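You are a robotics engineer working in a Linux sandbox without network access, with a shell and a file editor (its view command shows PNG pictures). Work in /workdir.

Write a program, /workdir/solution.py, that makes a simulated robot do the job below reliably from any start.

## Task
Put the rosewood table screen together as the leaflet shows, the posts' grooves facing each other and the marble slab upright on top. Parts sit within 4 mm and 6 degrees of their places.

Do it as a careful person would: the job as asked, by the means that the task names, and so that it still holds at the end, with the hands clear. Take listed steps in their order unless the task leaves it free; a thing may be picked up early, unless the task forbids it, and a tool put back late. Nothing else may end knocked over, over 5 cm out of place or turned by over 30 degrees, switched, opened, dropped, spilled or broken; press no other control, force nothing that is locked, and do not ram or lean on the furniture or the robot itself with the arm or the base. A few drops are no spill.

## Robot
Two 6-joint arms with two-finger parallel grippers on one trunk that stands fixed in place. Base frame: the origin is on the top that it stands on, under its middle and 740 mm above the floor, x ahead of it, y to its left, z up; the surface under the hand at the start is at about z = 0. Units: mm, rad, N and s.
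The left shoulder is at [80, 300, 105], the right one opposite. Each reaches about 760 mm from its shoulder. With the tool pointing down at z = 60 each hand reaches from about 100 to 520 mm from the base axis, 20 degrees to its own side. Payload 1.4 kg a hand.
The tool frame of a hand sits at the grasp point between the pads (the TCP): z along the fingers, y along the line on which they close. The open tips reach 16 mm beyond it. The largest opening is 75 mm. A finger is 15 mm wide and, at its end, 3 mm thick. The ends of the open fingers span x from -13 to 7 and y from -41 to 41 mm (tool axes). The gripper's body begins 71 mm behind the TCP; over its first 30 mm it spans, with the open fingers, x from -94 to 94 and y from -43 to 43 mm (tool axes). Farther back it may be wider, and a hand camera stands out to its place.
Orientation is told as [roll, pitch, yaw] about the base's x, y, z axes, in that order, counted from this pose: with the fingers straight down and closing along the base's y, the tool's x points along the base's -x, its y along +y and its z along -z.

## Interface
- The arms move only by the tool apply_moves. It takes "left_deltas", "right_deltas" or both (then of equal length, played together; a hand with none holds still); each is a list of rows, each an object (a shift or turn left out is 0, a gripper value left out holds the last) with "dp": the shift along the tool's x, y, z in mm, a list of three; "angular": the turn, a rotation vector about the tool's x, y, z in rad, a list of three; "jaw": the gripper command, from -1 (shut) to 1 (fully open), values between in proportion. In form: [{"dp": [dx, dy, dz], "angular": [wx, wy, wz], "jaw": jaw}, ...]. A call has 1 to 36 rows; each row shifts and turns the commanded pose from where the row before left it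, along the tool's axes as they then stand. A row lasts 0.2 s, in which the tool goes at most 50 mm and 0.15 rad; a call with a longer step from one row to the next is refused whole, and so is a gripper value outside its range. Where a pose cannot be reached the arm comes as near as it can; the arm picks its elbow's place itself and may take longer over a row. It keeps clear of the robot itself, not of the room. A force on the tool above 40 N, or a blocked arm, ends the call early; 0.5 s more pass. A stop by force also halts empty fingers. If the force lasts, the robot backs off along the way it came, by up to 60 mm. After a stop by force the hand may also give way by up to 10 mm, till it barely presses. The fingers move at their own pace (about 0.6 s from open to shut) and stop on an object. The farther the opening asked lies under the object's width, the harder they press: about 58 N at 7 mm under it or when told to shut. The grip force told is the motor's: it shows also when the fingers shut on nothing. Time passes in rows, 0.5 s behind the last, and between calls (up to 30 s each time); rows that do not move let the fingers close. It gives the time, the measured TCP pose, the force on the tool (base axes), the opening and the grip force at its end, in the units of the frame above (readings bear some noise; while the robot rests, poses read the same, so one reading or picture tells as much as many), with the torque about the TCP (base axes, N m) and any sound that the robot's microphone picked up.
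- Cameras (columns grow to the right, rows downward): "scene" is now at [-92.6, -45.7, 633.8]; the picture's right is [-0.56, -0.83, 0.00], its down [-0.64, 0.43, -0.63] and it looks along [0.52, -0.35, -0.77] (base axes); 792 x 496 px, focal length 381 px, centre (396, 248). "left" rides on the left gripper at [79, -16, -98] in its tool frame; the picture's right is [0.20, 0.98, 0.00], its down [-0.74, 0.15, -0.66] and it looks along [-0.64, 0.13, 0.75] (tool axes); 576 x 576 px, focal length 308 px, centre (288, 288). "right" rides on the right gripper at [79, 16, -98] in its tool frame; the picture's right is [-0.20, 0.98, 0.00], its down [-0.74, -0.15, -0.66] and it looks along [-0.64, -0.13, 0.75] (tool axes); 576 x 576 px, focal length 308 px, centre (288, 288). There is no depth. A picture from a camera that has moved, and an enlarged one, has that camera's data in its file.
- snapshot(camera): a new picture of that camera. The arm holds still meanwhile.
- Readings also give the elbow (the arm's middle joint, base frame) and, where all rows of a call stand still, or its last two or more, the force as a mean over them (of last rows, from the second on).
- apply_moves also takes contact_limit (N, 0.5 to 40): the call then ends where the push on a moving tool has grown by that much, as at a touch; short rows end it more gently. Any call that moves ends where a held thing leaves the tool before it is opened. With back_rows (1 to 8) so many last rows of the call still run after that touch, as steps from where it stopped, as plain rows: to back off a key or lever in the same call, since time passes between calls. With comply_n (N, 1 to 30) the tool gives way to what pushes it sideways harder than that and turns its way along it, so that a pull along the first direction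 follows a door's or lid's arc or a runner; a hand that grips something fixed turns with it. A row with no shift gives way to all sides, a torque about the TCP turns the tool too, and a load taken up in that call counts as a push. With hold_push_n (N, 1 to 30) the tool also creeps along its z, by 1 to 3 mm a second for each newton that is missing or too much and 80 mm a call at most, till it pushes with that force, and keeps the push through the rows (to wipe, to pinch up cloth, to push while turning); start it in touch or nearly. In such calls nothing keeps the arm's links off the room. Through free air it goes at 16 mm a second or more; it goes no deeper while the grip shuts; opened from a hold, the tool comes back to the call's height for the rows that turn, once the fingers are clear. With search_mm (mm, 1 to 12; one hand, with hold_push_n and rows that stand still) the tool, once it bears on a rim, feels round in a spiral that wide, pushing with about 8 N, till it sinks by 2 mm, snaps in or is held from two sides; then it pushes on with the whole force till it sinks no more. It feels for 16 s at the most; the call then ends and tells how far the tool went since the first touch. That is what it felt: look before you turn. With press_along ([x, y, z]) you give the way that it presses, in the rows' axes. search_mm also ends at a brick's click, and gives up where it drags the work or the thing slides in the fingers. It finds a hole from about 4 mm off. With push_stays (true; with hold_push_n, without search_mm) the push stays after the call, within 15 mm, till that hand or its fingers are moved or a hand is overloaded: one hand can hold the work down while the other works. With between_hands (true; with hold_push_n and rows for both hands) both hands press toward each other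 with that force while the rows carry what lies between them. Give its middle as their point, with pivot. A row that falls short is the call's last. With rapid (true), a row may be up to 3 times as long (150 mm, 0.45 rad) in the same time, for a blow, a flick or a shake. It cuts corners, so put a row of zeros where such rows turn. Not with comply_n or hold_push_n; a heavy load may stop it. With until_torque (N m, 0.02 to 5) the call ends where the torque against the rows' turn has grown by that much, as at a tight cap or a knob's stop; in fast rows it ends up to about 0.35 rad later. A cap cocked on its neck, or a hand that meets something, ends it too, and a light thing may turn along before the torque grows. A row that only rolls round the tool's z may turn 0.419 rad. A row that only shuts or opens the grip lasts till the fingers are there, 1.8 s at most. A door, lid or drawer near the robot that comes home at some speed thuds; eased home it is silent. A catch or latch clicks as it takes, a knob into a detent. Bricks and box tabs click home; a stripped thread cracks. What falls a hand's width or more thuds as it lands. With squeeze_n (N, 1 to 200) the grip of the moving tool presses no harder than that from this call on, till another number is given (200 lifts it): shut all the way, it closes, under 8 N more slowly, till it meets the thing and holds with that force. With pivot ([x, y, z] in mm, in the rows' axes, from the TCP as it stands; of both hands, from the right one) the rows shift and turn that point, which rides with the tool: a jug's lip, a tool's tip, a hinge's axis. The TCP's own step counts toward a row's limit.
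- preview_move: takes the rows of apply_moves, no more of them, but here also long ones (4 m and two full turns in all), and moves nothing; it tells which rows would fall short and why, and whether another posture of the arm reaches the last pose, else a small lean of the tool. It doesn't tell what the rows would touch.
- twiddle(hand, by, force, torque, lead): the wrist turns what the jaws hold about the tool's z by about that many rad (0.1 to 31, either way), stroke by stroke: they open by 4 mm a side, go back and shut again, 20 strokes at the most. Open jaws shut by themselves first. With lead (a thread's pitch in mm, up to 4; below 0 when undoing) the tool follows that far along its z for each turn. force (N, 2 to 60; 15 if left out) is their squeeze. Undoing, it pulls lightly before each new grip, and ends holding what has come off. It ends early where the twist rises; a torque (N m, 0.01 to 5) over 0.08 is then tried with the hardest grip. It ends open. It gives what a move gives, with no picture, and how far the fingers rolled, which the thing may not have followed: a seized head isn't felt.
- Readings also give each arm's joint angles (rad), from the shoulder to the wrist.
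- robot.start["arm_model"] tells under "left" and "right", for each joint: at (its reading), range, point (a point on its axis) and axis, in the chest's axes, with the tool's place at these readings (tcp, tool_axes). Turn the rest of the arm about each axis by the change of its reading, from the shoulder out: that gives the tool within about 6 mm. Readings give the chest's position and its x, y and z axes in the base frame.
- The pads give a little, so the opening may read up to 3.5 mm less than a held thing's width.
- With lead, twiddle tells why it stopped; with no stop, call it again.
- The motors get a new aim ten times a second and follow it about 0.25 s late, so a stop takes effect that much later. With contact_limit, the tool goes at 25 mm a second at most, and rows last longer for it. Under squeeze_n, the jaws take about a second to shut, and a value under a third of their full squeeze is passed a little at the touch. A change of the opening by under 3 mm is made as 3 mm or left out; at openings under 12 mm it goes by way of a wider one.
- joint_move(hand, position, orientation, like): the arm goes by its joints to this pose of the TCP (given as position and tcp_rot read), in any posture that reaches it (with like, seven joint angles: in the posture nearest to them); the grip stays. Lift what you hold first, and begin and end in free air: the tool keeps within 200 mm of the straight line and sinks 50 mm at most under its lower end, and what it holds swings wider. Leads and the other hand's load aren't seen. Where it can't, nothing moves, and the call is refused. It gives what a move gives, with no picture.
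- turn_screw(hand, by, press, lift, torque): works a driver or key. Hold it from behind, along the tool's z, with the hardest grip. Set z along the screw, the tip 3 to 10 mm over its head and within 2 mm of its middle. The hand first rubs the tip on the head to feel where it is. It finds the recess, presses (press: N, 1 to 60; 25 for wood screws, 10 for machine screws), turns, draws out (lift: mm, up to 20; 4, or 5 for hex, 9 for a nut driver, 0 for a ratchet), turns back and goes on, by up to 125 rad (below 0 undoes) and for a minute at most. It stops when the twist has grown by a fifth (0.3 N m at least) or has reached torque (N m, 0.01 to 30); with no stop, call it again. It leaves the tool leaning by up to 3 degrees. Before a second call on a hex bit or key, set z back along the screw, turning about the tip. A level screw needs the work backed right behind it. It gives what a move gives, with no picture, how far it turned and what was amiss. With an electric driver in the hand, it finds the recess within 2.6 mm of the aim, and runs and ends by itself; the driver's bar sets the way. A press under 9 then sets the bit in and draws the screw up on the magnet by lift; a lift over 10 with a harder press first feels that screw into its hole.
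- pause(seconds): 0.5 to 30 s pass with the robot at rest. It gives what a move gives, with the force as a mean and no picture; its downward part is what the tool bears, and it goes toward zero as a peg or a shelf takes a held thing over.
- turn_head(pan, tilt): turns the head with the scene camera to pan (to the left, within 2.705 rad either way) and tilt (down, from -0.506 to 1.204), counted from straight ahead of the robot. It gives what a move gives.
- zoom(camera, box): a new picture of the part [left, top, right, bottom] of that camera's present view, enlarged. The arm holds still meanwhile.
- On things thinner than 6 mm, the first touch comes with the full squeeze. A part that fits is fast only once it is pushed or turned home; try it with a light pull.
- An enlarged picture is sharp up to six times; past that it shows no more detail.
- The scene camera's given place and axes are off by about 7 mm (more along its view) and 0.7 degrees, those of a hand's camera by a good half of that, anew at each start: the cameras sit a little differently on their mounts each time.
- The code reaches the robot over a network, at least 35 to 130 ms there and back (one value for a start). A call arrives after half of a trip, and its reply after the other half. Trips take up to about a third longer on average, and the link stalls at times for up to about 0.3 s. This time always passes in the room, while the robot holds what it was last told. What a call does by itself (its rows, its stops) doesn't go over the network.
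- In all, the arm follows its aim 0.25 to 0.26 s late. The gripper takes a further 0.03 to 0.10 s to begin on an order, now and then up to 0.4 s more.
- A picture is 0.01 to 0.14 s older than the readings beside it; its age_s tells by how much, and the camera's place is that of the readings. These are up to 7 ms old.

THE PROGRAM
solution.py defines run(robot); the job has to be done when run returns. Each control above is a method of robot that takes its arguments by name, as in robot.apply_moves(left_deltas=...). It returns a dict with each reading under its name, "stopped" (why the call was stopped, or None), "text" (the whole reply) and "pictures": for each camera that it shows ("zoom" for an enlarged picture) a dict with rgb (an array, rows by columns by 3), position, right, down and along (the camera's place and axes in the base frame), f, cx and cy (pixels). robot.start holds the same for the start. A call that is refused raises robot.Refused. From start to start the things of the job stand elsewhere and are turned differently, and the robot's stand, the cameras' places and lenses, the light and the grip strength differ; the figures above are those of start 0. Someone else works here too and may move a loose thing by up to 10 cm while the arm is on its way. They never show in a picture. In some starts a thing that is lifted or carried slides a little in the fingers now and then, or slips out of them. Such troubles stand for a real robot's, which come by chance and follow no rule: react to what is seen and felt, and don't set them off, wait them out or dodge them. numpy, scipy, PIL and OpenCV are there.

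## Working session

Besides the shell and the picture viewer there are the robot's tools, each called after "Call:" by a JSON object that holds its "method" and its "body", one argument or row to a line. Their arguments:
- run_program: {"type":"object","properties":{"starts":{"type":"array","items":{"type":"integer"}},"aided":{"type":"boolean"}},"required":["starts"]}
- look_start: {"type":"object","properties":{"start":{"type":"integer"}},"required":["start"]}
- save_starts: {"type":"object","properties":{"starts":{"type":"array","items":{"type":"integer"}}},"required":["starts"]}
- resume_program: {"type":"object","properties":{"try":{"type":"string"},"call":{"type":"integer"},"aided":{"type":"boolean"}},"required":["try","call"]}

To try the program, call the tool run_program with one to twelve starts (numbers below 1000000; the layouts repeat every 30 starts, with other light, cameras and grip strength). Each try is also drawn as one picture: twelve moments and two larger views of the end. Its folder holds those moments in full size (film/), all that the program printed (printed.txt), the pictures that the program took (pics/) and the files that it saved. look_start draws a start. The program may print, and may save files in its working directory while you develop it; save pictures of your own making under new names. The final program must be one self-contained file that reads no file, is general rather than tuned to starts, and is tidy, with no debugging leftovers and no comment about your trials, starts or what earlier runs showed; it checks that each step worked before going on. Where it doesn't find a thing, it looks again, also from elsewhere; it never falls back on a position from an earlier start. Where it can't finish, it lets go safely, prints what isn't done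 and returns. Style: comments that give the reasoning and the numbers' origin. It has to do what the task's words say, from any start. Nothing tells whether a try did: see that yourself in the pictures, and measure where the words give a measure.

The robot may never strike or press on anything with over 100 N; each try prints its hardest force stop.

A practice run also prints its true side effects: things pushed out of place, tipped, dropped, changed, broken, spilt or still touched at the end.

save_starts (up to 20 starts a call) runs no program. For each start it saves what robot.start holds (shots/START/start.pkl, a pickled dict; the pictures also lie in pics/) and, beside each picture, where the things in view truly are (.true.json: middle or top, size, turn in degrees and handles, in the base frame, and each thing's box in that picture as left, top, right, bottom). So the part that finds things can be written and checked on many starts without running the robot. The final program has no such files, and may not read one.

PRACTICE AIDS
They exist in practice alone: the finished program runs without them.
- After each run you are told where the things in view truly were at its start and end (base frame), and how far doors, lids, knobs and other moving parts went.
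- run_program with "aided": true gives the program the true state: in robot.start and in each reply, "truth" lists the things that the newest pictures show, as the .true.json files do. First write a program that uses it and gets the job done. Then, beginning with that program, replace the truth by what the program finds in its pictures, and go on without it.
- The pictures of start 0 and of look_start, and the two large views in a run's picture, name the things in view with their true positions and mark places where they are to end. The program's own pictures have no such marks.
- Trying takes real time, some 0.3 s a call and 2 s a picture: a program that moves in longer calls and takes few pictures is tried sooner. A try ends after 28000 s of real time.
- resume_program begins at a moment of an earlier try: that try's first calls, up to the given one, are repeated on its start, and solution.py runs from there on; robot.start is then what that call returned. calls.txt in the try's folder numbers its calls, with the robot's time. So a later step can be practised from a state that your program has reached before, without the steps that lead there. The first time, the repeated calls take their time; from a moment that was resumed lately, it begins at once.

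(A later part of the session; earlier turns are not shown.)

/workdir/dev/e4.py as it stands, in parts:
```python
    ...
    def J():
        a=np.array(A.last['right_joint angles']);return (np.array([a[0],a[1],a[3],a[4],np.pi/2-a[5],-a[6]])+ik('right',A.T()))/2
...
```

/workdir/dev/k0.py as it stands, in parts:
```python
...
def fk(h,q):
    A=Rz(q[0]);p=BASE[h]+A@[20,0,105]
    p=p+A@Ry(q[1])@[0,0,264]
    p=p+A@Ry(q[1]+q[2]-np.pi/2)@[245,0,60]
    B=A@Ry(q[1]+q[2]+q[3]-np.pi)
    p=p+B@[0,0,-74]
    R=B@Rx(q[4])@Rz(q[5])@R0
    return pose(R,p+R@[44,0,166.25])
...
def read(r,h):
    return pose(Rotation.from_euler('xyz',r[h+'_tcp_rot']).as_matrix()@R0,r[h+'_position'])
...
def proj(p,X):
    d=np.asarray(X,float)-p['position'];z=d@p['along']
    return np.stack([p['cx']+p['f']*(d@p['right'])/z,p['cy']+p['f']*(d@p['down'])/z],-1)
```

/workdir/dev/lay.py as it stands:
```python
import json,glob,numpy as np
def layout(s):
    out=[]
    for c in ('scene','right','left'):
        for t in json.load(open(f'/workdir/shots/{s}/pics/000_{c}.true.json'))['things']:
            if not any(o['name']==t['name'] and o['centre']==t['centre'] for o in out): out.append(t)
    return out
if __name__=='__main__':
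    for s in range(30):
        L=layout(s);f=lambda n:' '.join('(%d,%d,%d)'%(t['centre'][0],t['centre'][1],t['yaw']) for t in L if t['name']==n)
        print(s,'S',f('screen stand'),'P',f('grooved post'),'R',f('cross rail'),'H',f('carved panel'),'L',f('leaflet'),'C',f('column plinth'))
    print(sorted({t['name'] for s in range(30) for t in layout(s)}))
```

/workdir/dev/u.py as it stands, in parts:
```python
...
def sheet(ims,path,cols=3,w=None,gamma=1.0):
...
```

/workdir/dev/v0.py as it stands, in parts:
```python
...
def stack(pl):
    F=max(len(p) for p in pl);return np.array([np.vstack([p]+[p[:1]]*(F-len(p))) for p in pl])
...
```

View /tmp/a.png

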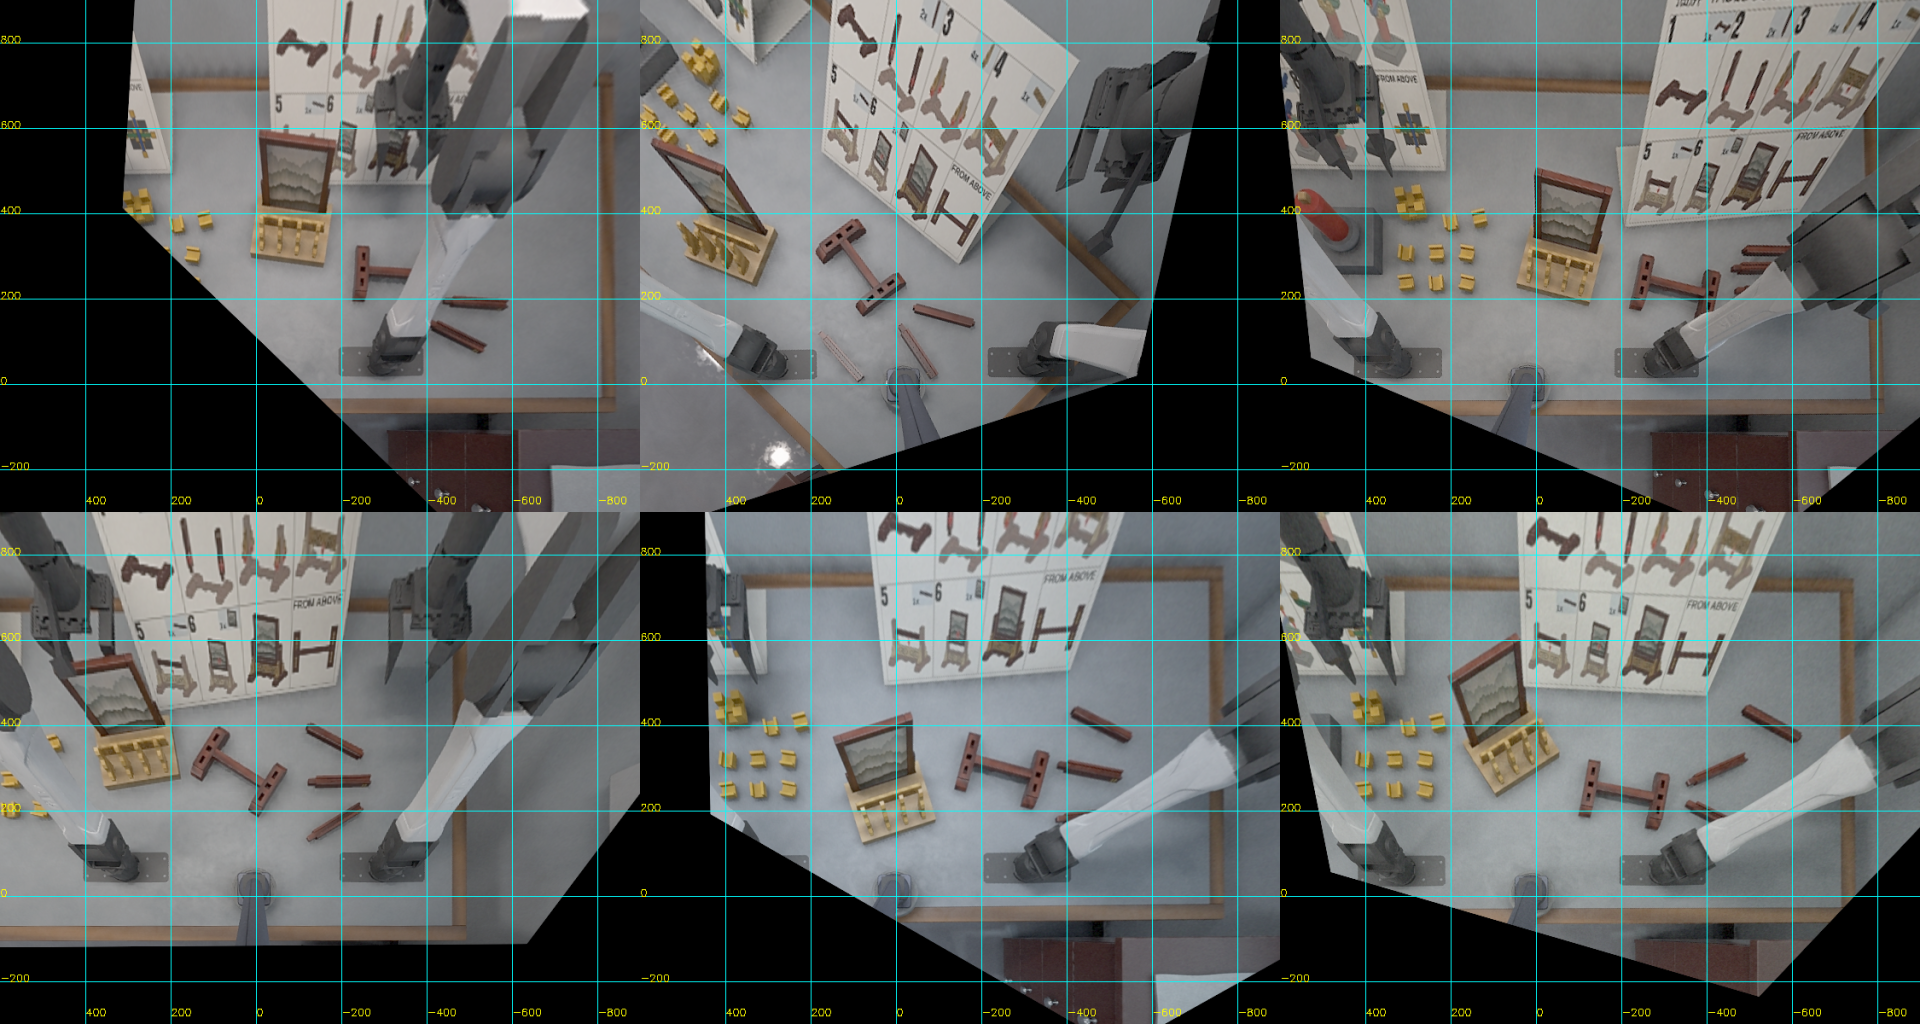

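```bash
mkdir -p /workdir/src; cd /workdir/src; df -h /workdir | tail -1; ls ../runs/007_start8/pics | head -8; cat ../runs/007_start8/pics/003*.json | head -c 600; echo
cat > a_geometry.py <<'E'
"""Put the rosewood table screen together.

The leaflet's order is: stand, two posts, four brackets, panel, cross rail, marble slab.  Every
joint has about 0.5 mm of play and a chamfer of about 1.5 mm, while the arms' readings are off by
up to 20 mm.  So the program
  - fits edge models of the parts to pictures, and feeds the fits to one Kalman filter that holds
    the poses of the parts together with the errors of the arms and cameras;
  - plans each step (arm, grasp, way) against a relief of the table, and shifts or turns the stand
    where the wrists could not reach a seat otherwise;
  - lets each part down by position alone: the arms are so soft that an aim a few millimetres
    below a touch presses with a few newtons;
  - looks at each result, and plans the next step from what it sees.

Units are mm, rad and N.  A pose is a 4 x 4 matrix; a twist is three shifts and a rotation vector.
"""
import itertools
from collections import namedtuple

import cv2
import numpy as np
from scipy.spatial import ConvexHull
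from scipy.spatial.transform import Rotation

DEG = np.pi / 180
X, Y, Z = 0, 1, 2


class Trouble(Exception):
    """A step has gone wrong; what to do next has to be planned afresh."""


# ---------------------------------------------------------------------------------------------
# Rigid motions
# ---------------------------------------------------------------------------------------------

def shift(x=0.0, y=0.0, z=0.0):
    """Pose of a pure shift; arrays give an array of poses."""
    place = np.stack(np.broadcast_arrays(x, y, z), -1)
    pose = np.tile(np.eye(4), place.shape[:-1] + (1, 1))
    pose[..., :3, 3] = place
    return pose


def turn(axis, angle):
    """Pose of a pure turn about a coordinate axis; an array gives an array of poses."""
    pose = np.tile(np.eye(4), np.shape(angle) + (1, 1))
    i, j = (axis + 1) % 3, (axis + 2) % 3
    pose[..., i, i] = pose[..., j, j] = np.cos(angle)
    pose[..., j, i] = np.sin(angle)
    pose[..., i, j] = -np.sin(angle)
    return pose


def make_pose(rotation, place=(0, 0, 0)):
    pose = np.eye(4)
    pose[:3, :3], pose[:3, 3] = rotation, place
    return pose


def twist(motion):
    return make_pose(cv2.Rodrigues(np.array(motion[3:], float))[0], motion[:3])


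def untwist(pose):
    return np.r_[pose[:3, 3], Rotation.from_matrix(pose[:3, :3]).as_rotvec()]


def inverse(pose):
    return make_pose(pose[:3, :3].T, -pose[:3, :3].T @ pose[:3, 3])


def apply(pose, points):
    """The points moved by a pose, or by each of an array of poses."""
    return points @ np.swapaxes(pose[..., :3, :3], -1, -2) + pose[..., None, :3, 3]


def adjoint(pose):
    """Matrix that carries a twist from the pose's own frame to its parent's."""
    rotation = pose[:3, :3]
    return np.block([[rotation, np.cross(pose[:3, 3], rotation.T).T], [np.zeros((3, 3)), rotation]])


def gap(a, b):
    """Distance and angle between two poses."""
    motion = untwist(inverse(a) @ b)
    return np.linalg.norm(motion[:3]), np.linalg.norm(motion[3:])


def straight(a, b, step, angle=0.1):
    """Poses on the straight way from a to b, without a, at most a step and an angle apart."""
    motion = untwist(inverse(a) @ b)
    count = int(max(np.linalg.norm(motion[:3]) / step, np.linalg.norm(motion[3:]) / angle)) + 1
    return np.array([a @ twist(motion * k / count) for k in range(1, count + 1)])


def unit(vectors):
    return vectors / (np.linalg.norm(vectors, axis=-1, keepdims=True) + 1e-12)


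# ---------------------------------------------------------------------------------------------
# Shapes: unions of convex solids, each given by its corners
# ---------------------------------------------------------------------------------------------

def box(xs, ys, zs):
    return np.array(list(itertools.product(xs, ys, zs)), float)


def prism(outline, axis, ends):
    return np.array([np.insert(np.array(p, float), axis, end) for end in ends for p in outline])


def rod(centre, radius, axis, ends):
    """Eight-sided stand-in for a cylinder."""
    angles = (np.arange(8) + 0.5) * np.pi / 4
    return prism(centre + radius * np.c_[np.cos(angles), np.sin(angles)], axis, ends)


def chamfered(half_x, half_y, zs, below=(0, 0), above=(0, 0)):
    """Upright bar whose ends are chamfered by (width, height)."""
    levels = {(zs[0], below[0]), (zs[0] + below[1], 0), (zs[1] - above[1], 0), (zs[1], above[0])}
    return np.vstack([box((cut - half_x, half_x - cut), (cut - half_y, half_y - cut), [z])
                      for z, cut in sorted(levels)])


def both(solids, axis):
    """The solids and their mirror images."""
    return solids + [solid * (1 - 2 * np.eye(3)[axis]) for solid in solids]


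def faces_of(solids):
    """Outward face planes, an array of solids by faces by 4, filled up with repeats."""
    found = []
    for solid in solids:
        planes = ConvexHull(solid).equations
        same = np.abs(planes[:, None] - planes).max(2) < 1e-5
        found.append(planes[~np.tril(same, -1).any(1)])
    most = max(map(len, found))
    return np.array([planes[np.arange(most) % len(planes)] for planes in found])


def within(faces, points):
    return ((faces[..., :3] @ points.T + faces[..., 3:]).max(1) < 0).any(0)


def blocked(faces, eye, points, beyond=1.0):
    """Whether the lines of sight to the points (lengthened `beyond` times) meet a solid."""
    rate = faces[..., :3] @ (points - eye).T
    rate[np.abs(rate) < 1e-9] = 1e-9
    cross = -(faces[..., :3] @ eye + faces[..., 3])[..., None] / rate
    enters = np.where(rate < 0, cross, 0).max(1)
    leaves = np.where(rate > 0, cross, beyond).min(1)
    return (np.maximum(enters, 0) < np.minimum(leaves, beyond)).any(0)


def skin_of(solids, step):
    """Points about a step apart all over the solids' surfaces, corners first."""
    points = [np.vstack(solids)]
    for solid in solids:
        for a, b, c in solid[ConvexHull(solid).simplices]:
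            n = int(2 * max(np.linalg.norm(side) for side in (a - b, b - c, c - a)) / step) + 1
            i, j = np.tril_indices(n + 1)
            points.append(a + np.outer(i, b - a) / n + np.outer(j, c - b) / n)
    rest = np.vstack(points[1:])
    return np.vstack([points[0], rest[np.unique(rest // step, axis=0, return_index=True)[1]]])


class Shape:
    """A thing's solids, with sample points along the edges that a camera can see.

    `holes` add the rims of mortises.  Edges of the solids numbered in `rounded` show only where
    they are the outline.  `marks` are solids that only add edges, such as inlays.
    """

    def __init__(self, solids, colour, holes=(), rounded=(), step=2.0):
        self.solids, self.colour = solids, colour
        self.faces = faces_of(solids)
        self.skin = skin_of(solids, 3 * step)
        self.corners = np.vstack(solids)
        self.centre = (self.corners.min(0) + self.corners.max(0)) / 2
        samples = []
        for number, solid in enumerate([*solids, *holes]):
            planes = np.unique(faces_of([solid])[0], axis=0)
            on = np.abs(solid @ planes[:, :3].T + planes[:, 3]) < 1e-5
            for i, j in itertools.combinations(range(len(solid)), 2):
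                length = np.linalg.norm(solid[j] - solid[i])
                if (on[i] & on[j]).sum() >= 2 and length > 2.4:
                    way, edge = (solid[j] - solid[i]) / length, len(samples)
                    count = max(1, round((length - 1.5) / step))
                    for along in 0.75 + (np.arange(count) + 0.5) / count * (length - 1.5):
                        samples.append([*(solid[i] + along * way), *way, edge, number in rounded])
        samples = np.array(samples)
        # Where solids join flush there is no edge: half of a small circle round it is material.
        points, ways = samples[:, :3], samples[:, 3:6]
        across = unit(np.cross(ways, [0.31, 0.57, 0.76]))
        filled = np.zeros(len(points))
        for angle in np.arange(36) * 10 * DEG:
            probe = points + 0.1 * (np.cos(angle) * across + np.sin(angle) * np.cross(ways, across))
            hollow = within(faces_of(holes), probe) if holes else False
            filled += (within(self.faces, probe) & ~np.asarray(hollow)) / 36
        samples = samples[(np.abs(filled - 0.5) > 0.06) & (filled > 0.05) & (filled < 0.9)]
        self.points, self.ways = samples[:, :3], samples[:, 3:6]
        self.edge, self.rounded = samples[:, 6].astype(int), samples[:, 7] > 0

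    def seen_from(self, eye):
        """Which samples show from the eye, and which of them are on the outline."""
        sight = unit(self.points - eye)
        across = np.cross(sight, self.ways)
        shown = np.linalg.norm(across, axis=1) > 0.3
        shown &= ~blocked(self.faces, eye, self.points - 0.5 * sight)
        outline = np.zeros(len(shown), bool)
        points, across = self.points[shown], 0.3 * unit(across[shown])
        outline[shown] = (blocked(self.faces, eye, points + across, 3)
                          != blocked(self.faces, eye, points - across, 3))
        return shown & (outline | ~self.rounded), outline


E
cat > b_parts.py <<'E'
# ---------------------------------------------------------------------------------------------
# The kit.  All sizes were measured in enlarged pictures of the parts, to about 0.2 mm.
# ---------------------------------------------------------------------------------------------

FOOT_TOP = 27.6        # height of the stand's feet and beam
POST_X = 78.0          # centre mortises, from the middle of the stand
BRACKET_Y = 29.0       # outer mortises, from the middle of a foot
POST_LENGTH = 125.0    # above the shoulder
PANEL_HEIGHT = 38.4
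RAIL_HEIGHT = 16.0
SLAB_HEIGHT = 165.0
HOLDER_TOP = 20.8


def stand_shape():
    """x along the beam, origin on the table."""
    width = (64.1, 92.0)
    end = prism([(47.8, 0), (63.3, 0), (63.3, 9), (60.9, 16.7), (47.8, 24)], X, width)
    foot = [box(width, (-47.8, 47.8), (3.9, FOOT_TOP))]
    foot += both([end, box(width, (34.5, 47.8), (0, 3.9))], Y)
    beam = box((-64.1, 64.1), (-8.8, 8.8), (14, FOOT_TOP))
    mortises = [box((-6.25, 6.25), (-6.25, 6.25), (9, FOOT_TOP)) + [POST_X, 0, 0]]
    mortises += both([box((-4.25, 4.25), (-9.25, 9.25), (13, FOOT_TOP)) + [POST_X, BRACKET_Y, 0]], Y)
    return Shape(both(foot, X) + [beam], 'rosewood', holes=both(mortises, X))


def post_shape():
    """Upright, groove toward +x, origin at the shoulder above the square tenon."""
    length = (0, POST_LENGTH)
    return Shape([box((-9, 4), (-10, 10), length), *both([box((4, 9), (4.5, 10), length)], Y),
                  chamfered(6, 6, (-18, 0), below=(1.5, 2))], 'rosewood')


def bracket_shape():
    """Upright, straight edge toward +x, origin at the shoulder above the tenon."""
    carved = [(-16.5, 0), (-17.5, 7), (-13.5, 14.5), (-5.8, 20.5), (-5.5, 31), (-2, 40), (6, 45),
              (7, 55), (11.5, 62), (17.9, 62.7)]
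    slices = [prism([low, high, (18, high[1]), (18, low[1])], Y, (-4, 4))
              for low, high in zip(carved, carved[1:])]
    return Shape(slices + [chamfered(9, 4, (-14, 0), below=(1.3, 2))], 'boxwood')


def panel_shape():
    """x along it, origin under its middle (as for the rail and the slab)."""
    return Shape([chamfered(73.5, 4, (0, PANEL_HEIGHT), (1.3, 2.5), (1.3, 2.5))], 'boxwood')


def rail_shape():
    section = [(y * side, z) for side in (-1, 1) for y, z in ((7.8, 0), (9, 1.2), (9, 14.8), (7.8, 16))]
    return Shape([prism(section, X, (-68.2, 68.2)),
                  chamfered(73.5, 4, (0, RAIL_HEIGHT), (1.3, 2), (1.3, 2))], 'rosewood', rounded=[0])


def slab_shape():
    return Shape([box((-67.8, 67.8), (-7, 7), (0, SLAB_HEIGHT)),
                  chamfered(73.5, 4, (0, 70), below=(1.3, 2.5))], 'rosewood')


def holder_shape():
    """x from the brackets toward the slab, origin on the table under the panel."""
    return Shape([box((-71.7, 64.6), (-86, 86), (0, HOLDER_TOP))], 'boxwood')


def leaflet_shape():
    """An easel, y away from the reader, origin under the middle of its front edge."""
    section = [(0, 0), (0, 2), (135, 265), (193, 0)]
    return Shape([prism(section, X, (-210, 210))], 'paper', step=8.0)


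SHAPES = {'stand': stand_shape(), 'post': post_shape(), 'bracket': bracket_shape(),
          'panel': panel_shape(), 'rail': rail_shape(), 'slab': slab_shape(),
          'holder': holder_shape(), 'leaflet': leaflet_shape()}


def kind_of(name):
    """Things and seats of one kind are told apart by a number: 'post1', 'post2'."""
    return name.rstrip('0123456789')


def shape_of(name):
    return SHAPES[kind_of(name)]


# Where the parts stand in the holder as it is delivered.
SLOTS = {**{f'bracket{n + 1}': shift(-48, y, HOLDER_TOP) for n, y in enumerate((-60, -20, 20, 60))},
         'panel': shift(0, 0, 6) @ turn(Z, 90 * DEG), 'slab': shift(46.4, 0, 6) @ turn(Z, 90 * DEG)}

# Where they belong on the stand: grooves and straight edges face inward.
SEATS = {'post1': shift(POST_X, 0, FOOT_TOP) @ turn(Z, np.pi), 'post2': shift(-POST_X, 0, FOOT_TOP),
         **{f'bracket{n + 1}': shift(x * POST_X, y * BRACKET_Y, FOOT_TOP) @ turn(Z, -y * 90 * DEG)
            for n, (x, y) in enumerate(((1, 1), (-1, 1), (1, -1), (-1, -1)))},
         'panel': shift(z=FOOT_TOP), 'rail': shift(z=FOOT_TOP + PANEL_HEIGHT),
         'slab': shift(z=FOOT_TOP + PANEL_HEIGHT + RAIL_HEIGHT)}
ORDER = ('post', 'bracket', 'panel', 'rail', 'slab')

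# How far a part travels from the mouth of its mortise or grooves down to its seat.
TRAVEL = {'post': 18.0, 'bracket': 14.0, 'panel': POST_LENGTH, 'rail': POST_LENGTH - PANEL_HEIGHT,
          'slab': POST_LENGTH - PANEL_HEIGHT - RAIL_HEIGHT}

# Turns that leave a part as it was.
HALF_TURN = turn(Z, np.pi)
SYMMETRIES = {'post': [np.eye(4)], 'bracket': [np.eye(4)], 'panel': [np.eye(4), HALF_TURN],
              'rail': [np.eye(4), HALF_TURN], 'slab': [np.eye(4), HALF_TURN]}


E
cat > c_body.py <<'E'
# ---------------------------------------------------------------------------------------------
# The robot's body.  Link lengths and joint ranges are those of robot.start["arm_model"]; the
# angles here are counted as yaw, shoulder, elbow, wrist pitch, wrist side and roll.
# ---------------------------------------------------------------------------------------------

SIDES = ('right', 'left')
BASES = {'right': np.array([60.0, -300, 0]), 'left': np.array([60.0, 300, 0])}
JOINT_LOW = np.array([-2.58, -1.536, 0.035, -1.536, -1.536, -2.059])
JOINT_HIGH = np.array([2.58, 2.059, 3.054, 1.536, 1.536, 2.059])
JOINT_AXES = ((Z, 1), (Y, 1), (Y, 1), (Y, 1), (X, 1), (Z, 1))
SHOULDER, UPPER_ARM, FOREARM, WRIST_DROP = (20.0, 105.0), 264.0, (245.0, 60.0), 74.0
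WRIST_TO_TCP = np.array([44.0, 0, 166.25])
FINGERS_DOWN = turn(Y, np.pi)    # the tool's orientation at roll, pitch and yaw 0


def link_poses(side, q):
    """Poses of turret, upper arm, forearm, the three wrist links and the tool; q may be an array."""
    turret = shift(*BASES[side]) @ turn(Z, q[..., 0])
    upper = turret @ shift(SHOULDER[0], 0, SHOULDER[1]) @ turn(Y, q[..., 1])
    fore = upper @ shift(z=UPPER_ARM) @ turn(Y, q[..., 2] - np.pi / 2)
    pitch = fore @ shift(FOREARM[0], 0, FOREARM[1]) @ turn(Y, q[..., 3] - np.pi / 2)
    sway = pitch @ shift(z=-WRIST_DROP) @ turn(X, q[..., 4])
    roll = sway @ turn(Z, q[..., 5])
    return turret, upper, fore, pitch, sway, roll, roll @ FINGERS_DOWN @ shift(*WRIST_TO_TCP)


def tool_pose(side, q):
    return link_poses(side, q)[-1]


def joints_for(side, pose):
    """Joint angles for a tool pose, or an array of poses; NaN where it is too near or too far."""
    rotation = pose[..., :3, :3]
    x, y, z = np.moveaxis(pose[..., :3, 3] - rotation @ WRIST_TO_TCP - BASES[side], -1, 0)
    yaw = np.arctan2(y, x)
    cos, sin = np.cos(yaw)[..., None], np.sin(yaw)[..., None]
    outward = cos * rotation[..., 0, :] + sin * rotation[..., 1, :]
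    sideways = cos * rotation[..., 1, :] - sin * rotation[..., 0, :]
    sway = np.arcsin(np.clip(sideways[..., 2], -1, 1))
    pitch = np.arctan2(-outward[..., 2], -rotation[..., 2, 2])
    roll = np.arctan2(-sideways[..., 0], sideways[..., 1])
    out = np.hypot(x, y) - SHOULDER[0] + WRIST_DROP * np.sin(pitch)
    up = z - SHOULDER[1] + WRIST_DROP * np.cos(pitch)
    fore, span = np.hypot(*FOREARM), np.hypot(out, up)
    # Nearly stretched, or with the wrist close to the turret's axis, the arm is hard to steer.
    span = np.where((span < 0.985 * (UPPER_ARM + fore)) & (np.hypot(x, y) > 110), span, np.nan)
    at_shoulder = np.clip((UPPER_ARM ** 2 + span ** 2 - fore ** 2) / (2 * UPPER_ARM * span), -1, 1)
    at_elbow = np.clip((UPPER_ARM ** 2 + fore ** 2 - span ** 2) / (2 * UPPER_ARM * fore), -1, 1)
    shoulder = np.arctan2(out, up) - np.arccos(at_shoulder)
    elbow = np.pi - np.arccos(at_elbow) + np.arctan2(FOREARM[1], FOREARM[0])
    return np.stack([yaw, shoulder, elbow, pitch + np.pi - shoulder - elbow, sway, roll], -1)


def slack(q):
    """Angle to the nearest end of a joint's range; negative where the pose is out of reach."""
    return np.nan_to_num(np.minimum(q - JOINT_LOW, JOINT_HIGH - q).min(-1), nan=-1.0)


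def leaning(azimuth, tilt, roll=0):
    """Tool whose fingers point down and, by the tilt, toward the azimuth (all in degrees).

    With roll 0 the camera is on the side opposite the azimuth: the low side, if tilt > 0.
    """
    return turn(Z, azimuth * DEG) @ turn(Y, -tilt * DEG) @ FINGERS_DOWN @ turn(Z, roll * DEG)


def finger_piece(*sections):
    """Piece of the +y finger from sections (z, x of the sloping back edge, thickness)."""
    return np.vstack([box((back, 6), (0, thick), [z]) for z, back, thick in sections])


def palm_solids(side):
    """Plates, motor, camera stalk and camera, in the tool frame."""
    y = 17.5 if side == 'right' else -17.5
    stalk = np.vstack([box([-20], (-5, 5), (-124, -112)), box([84], (y - 5, y + 5), (-110, -98))])
    return [box((-95, 6), (-43, 43), (-75, -50)), box((-95, -70), (-14, 14), (-100, -75)),
            rod((-44, 0), 32, Z, (-190, -75)), stalk, box((74, 96), (y - 11, y + 11), (-116, -94))]


# Outlines of the hand and the links, measured in pictures and rounded outward.
FINGER = [finger_piece((17, -13, 3), (-10, -40, 9), (-25, -55, 16)),
          finger_piece((-25, -55, 16), (-42, -80, 33), (-50, -95, 33), (-60, -95, 33))]
TURRET = [rod((0, 0), 58, Z, (0, 150)), box((-32, 42), (-102, 102), (0, 8))]
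LINKS = {1: [rod((0, 0), 42, Z, (-30, 230)), rod((0, UPPER_ARM), 52, Y, (-52, 52))],
         2: [np.vstack([box((-30, 40), (-50, 50), (0, 90)), box([110], (-40, 40), (30, 90))]),
             rod((0, FOREARM[1]), 34, X, (110, 280))],
         3: [box((-38, 38), (-40, 40), (-74, 36)), rod((0, -WRIST_DROP), 37, X, (-40, 88))]}
FINGER_SKIN = skin_of(FINGER, 5)
PALM_SKIN = {side: skin_of(palm_solids(side), 7) for side in SIDES}
LINK_SKIN = {link: skin_of(solids, 22) for link, solids in LINKS.items()}


def hand_skin(side, opening):
    """Points all over a hand, in the tool frame."""
    return np.vstack([*both([FINGER_SKIN + [0, opening / 2, 0]], Y), PALM_SKIN[side]])


def arm_solids(side, q, opening):
    """All solids of an arm in the base frame."""
    links = link_poses(side, q)
    hand = both([piece + [0, opening / 2, 0] for piece in FINGER], Y) + palm_solids(side)[:-1]
    return ([apply(links[-1], solid) for solid in hand]
            + [apply(links[link], solid) for link, solids in LINKS.items() for solid in solids])


E
cat > /workdir/dev/build.py <<'E'
import glob,sys
src=''.join(open(f).read() for f in sorted(glob.glob('/workdir/src/[a-z]_*.py'))).rstrip()+'\n'
open('/workdir/dev/core.py','w').write(src)
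if len(sys.argv)>1:
    extra=''.join('\n'+open('/workdir/dev/'+f).read() for f in sys.argv[1:] if f!='final')
    open('/workdir/solution.py','w').write(src+extra)
E
cd ../dev; python build.py; cat > t2.py <<'E'
import time;t=time.time()
from core import *
print('import',time.time()-t)
import k0,pickle;from u import sheet
q=np.array([.3,.2,1.4,.5,.3,-.7]);print(abs(tool_pose('right',q)-k0.fk('right',q)).max(),joints_for('right',tool_pose('right',q)))
print({k:(len(s.points),len(s.skin)) for k,s in SHAPES.items()},len(hand_skin('left',20)),[len(v) for v in LINK_SKIN.values()])
ims=[]
for s in (3,27,7,18):
    r=pickle.load(open(f'/workdir/shots/{s}/start.pkl','rb'));p=r['pictures']['scene'];im=(255*(p['rgb']/255.)**.6).astype(np.uint8)
    for h in SIDES:
        q=joints_for(h,k0.read(r,h));print(s,h,q.round(2),r[h+'_position'])
        for so in arm_solids(h,q,75)+[a+BASES[h] for a in TURRET]:
            cv2.polylines(im,[cv2.convexHull(k0.proj(p,so).astype(np.int32))],True,(0,255,0),1)
    ims.append(im)
sheet(ims,'/tmp/a.png',cols=2)
E
python t2.py
```

```text
/dev/vda        252G  1.8G   80G   3% /
000_left.json
000_left.png
000_right.json
000_right.png
000_scene.json
000_scene.png
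005_right.json
005_right.png

import 1.0055272579193115
5.684341886080802e-14 [ 0.3  0.2  1.4  0.5  0.3 -0.7]
{'stand': (1618, 1136), 'post': (660, 359), 'bracket': (245, 218), 'panel': (662, 380), 'rail': (656, 333), 'slab': (789, 2096), 'holder': (648, 1592), 'leaflet': (398, 652)} 2838 [320, 272, 166]
3 right [ 0.01  0.46  1.28  1.43  0.01 -0.01] [397.5, -296.1, 120.6]
3 left [-0.    0.43  1.31  1.39  0.01 -0.  ] [399.3, 300.0, 120.7]
27 right [ 0.01 -0.35  1.93  1.09 -0.01 -0.01] [305.6, -298.7, 178.5]
27 left [ 1.08  0.35  1.46  1.3  -0.   -1.08] [189.9, 627.0, 114.0]
7 right [-1.08  0.38  1.4   1.36 -0.01  1.08] [188.3, -628.0, 118.6]
7 left [-0.01  0.44  1.32  1.39 -0.01  0.01] [397.2, 295.6, 116.0]
18 right [ 0.01  0.46  1.29  1.43  0.01 -0.01] [397.8, -296.0, 120.4]
18 left [-0.01  0.44  1.32  1.4  -0.01  0.01] [395.7, 296.2, 117.5]cat: '../runs/007_start8/pics/003*.json': No such file or directory
```

View /tmp/a.png

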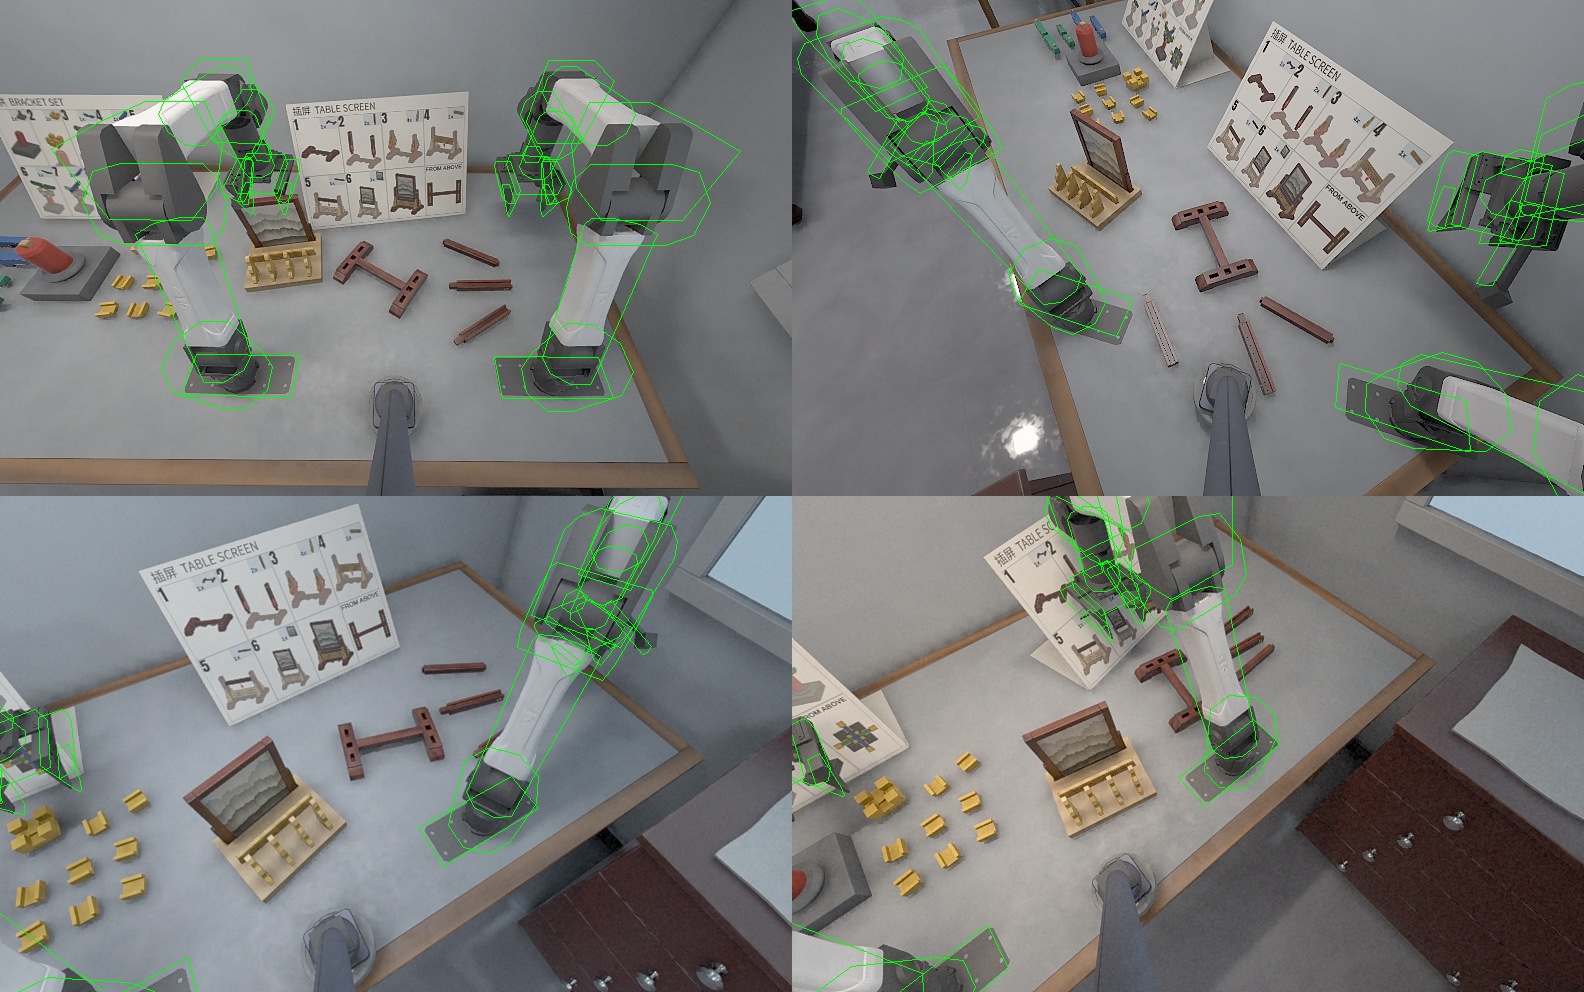

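```bash
cd /workdir/dev; cat >> lay.py <<'E'
def poses(s):
    from core import shift,turn,X,Y,Z,DEG,SLOTS
    out={};n=0
    for t in layout(s):
        x,y,z=t['centre'];a=t['yaw']*DEG;k=t['name']
        if k=='screen stand': out['stand']=shift(x,y)@turn(Z,a)
        if k=='grooved post': n+=1;out[f'post{n}']=shift(x,y,9)@turn(Z,a)@turn(Y,-90*DEG)@shift(z=-53.5)
        if k=='cross rail': out['rail']=shift(x,y)@turn(Z,a)
        if k=='carved panel':
            out['holder']=H=shift(x,y)@turn(Z,a+90*DEG)
            for nm,T in SLOTS.items(): out[nm]=H@T
        if k=='leaflet' and y<200: out['leaflet1']=shift(x,y)@turn(Z,a)@shift(0,-96.5)
    return out
E
cat > t3.py <<'E'
from core import *
import k0,pickle;from u import sheet;from lay import *
ims=[]
for s in (27,8,6,10,18,7,1,4,3):
    r=pickle.load(open(f'/workdir/shots/{s}/start.pkl','rb'));p=r['pictures']['scene'];I=cv2.GaussianBlur(p['rgb'].astype(np.float32),(0,0),0.8)
    grey=np.median(I.reshape(-1,3),0);J=np.log((I/grey+0.08)/1.08);r_,g,b=np.moveaxis(J,2,0)
    red=r_-g;yel=(r_+g)/2-b;br=J.mean(2)
    ims.append(np.clip(np.dstack([red/.3*255,yel/.8*255,(br+.0)/.6*255]),0,255).astype(np.uint8))
    P=poses(s);o=[]
    for nm,pt in (('post1',(9,7,60)),('post2',(9,7,60)),('rail',(0,0,16)),('stand',(0,0,27)),('holder',(-15,0,21)),('leaflet1',(-150,5,10)),('stand',(0,40,0))):
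        if nm in P:
            u=k0.proj(p,apply(P[nm],np.array([pt],float)))[0].astype(int)
            if 0<=u[1]<496 and 0<=u[0]<792:o.append('%s %.2f %.2f %.2f'%(nm[:4],red[u[1],u[0]],yel[u[1],u[0]],br[u[1],u[0]]))
    print(s,grey.round(),' | '.join(o))
sheet(ims,'/tmp/a.png',cols=3,w=640)
E
python t3.py
```

```text
27 [76. 76. 79.] post 0.11 0.10 0.19 | post 0.11 0.08 -0.72 | rail 0.17 0.14 -0.42 | stan 0.40 0.32 -0.29 | hold 0.38 0.90 -0.79 | leaf 0.03 0.10 0.65 | stan -0.01 0.01 0.31
8 [88. 86. 85.] post 0.06 0.01 -0.24 | post -0.02 -0.02 0.13 | rail 0.03 0.02 0.17 | stan -0.02 -0.02 0.35 | hold 0.41 1.06 -0.92 | leaf 0.02 0.06 0.58 | stan -0.01 -0.02 0.21
6 [83. 83. 85.] post 0.64 0.40 -1.53 | post 0.69 0.56 -1.11 | rail 0.04 0.06 -0.28 | stan 0.14 0.11 -0.15 | hold 0.46 1.10 -1.11 | leaf 0.08 0.19 -0.33 | stan 0.01 -0.00 0.04
10 [60. 60. 59.] post 0.56 0.48 -0.80 | post 0.54 0.40 -0.96 | rail 0.28 0.22 -0.12 | stan 0.53 0.43 -0.37 | hold 0.31 0.91 -0.47 | leaf 0.00 0.06 0.62 | stan -0.05 -0.04 0.36
18 [81. 75. 70.] post 0.48 0.38 -0.89 | post 0.42 0.29 -1.26 | rail 0.54 0.41 -0.66 | stan 0.58 0.46 -0.43 | hold 0.19 0.40 0.36 | leaf -0.02 0.03 0.53 | stan -0.03 -0.03 0.40
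7 [82. 86. 89.] post -0.00 -0.02 0.46 | post 0.09 -0.00 -0.72 | rail 0.15 0.00 -1.00 | stan 0.42 0.29 -0.80 | hold 0.18 0.34 0.23 | stan -0.03 -0.06 0.28
1 [82. 79. 82.] post 0.71 0.50 -1.37 | post -0.00 0.02 0.38 | rail 0.08 0.04 -0.33 | stan 0.23 0.19 0.04 | hold 0.17 0.38 0.22 | leaf -0.00 0.07 0.70 | stan -0.05 -0.02 0.56
4 [93. 91. 83.] post -0.01 -0.04 0.03 | post -0.02 -0.04 0.05 | rail -0.03 -0.01 -1.22 | stan 0.61 0.51 -0.61 | hold 0.40 1.07 -0.93 | leaf 0.07 0.09 0.41 | stan -0.02 -0.02 0.13
3 [80. 79. 79.] post -0.03 -0.01 -0.44 | post 0.36 0.27 -1.30 | rail 0.51 0.42 -0.85 | stan 0.44 0.36 -0.40 | hold 0.25 0.65 0.01 | leaf 0.01 0.05 0.22 | stan -0.03 -0.01 0.25
```

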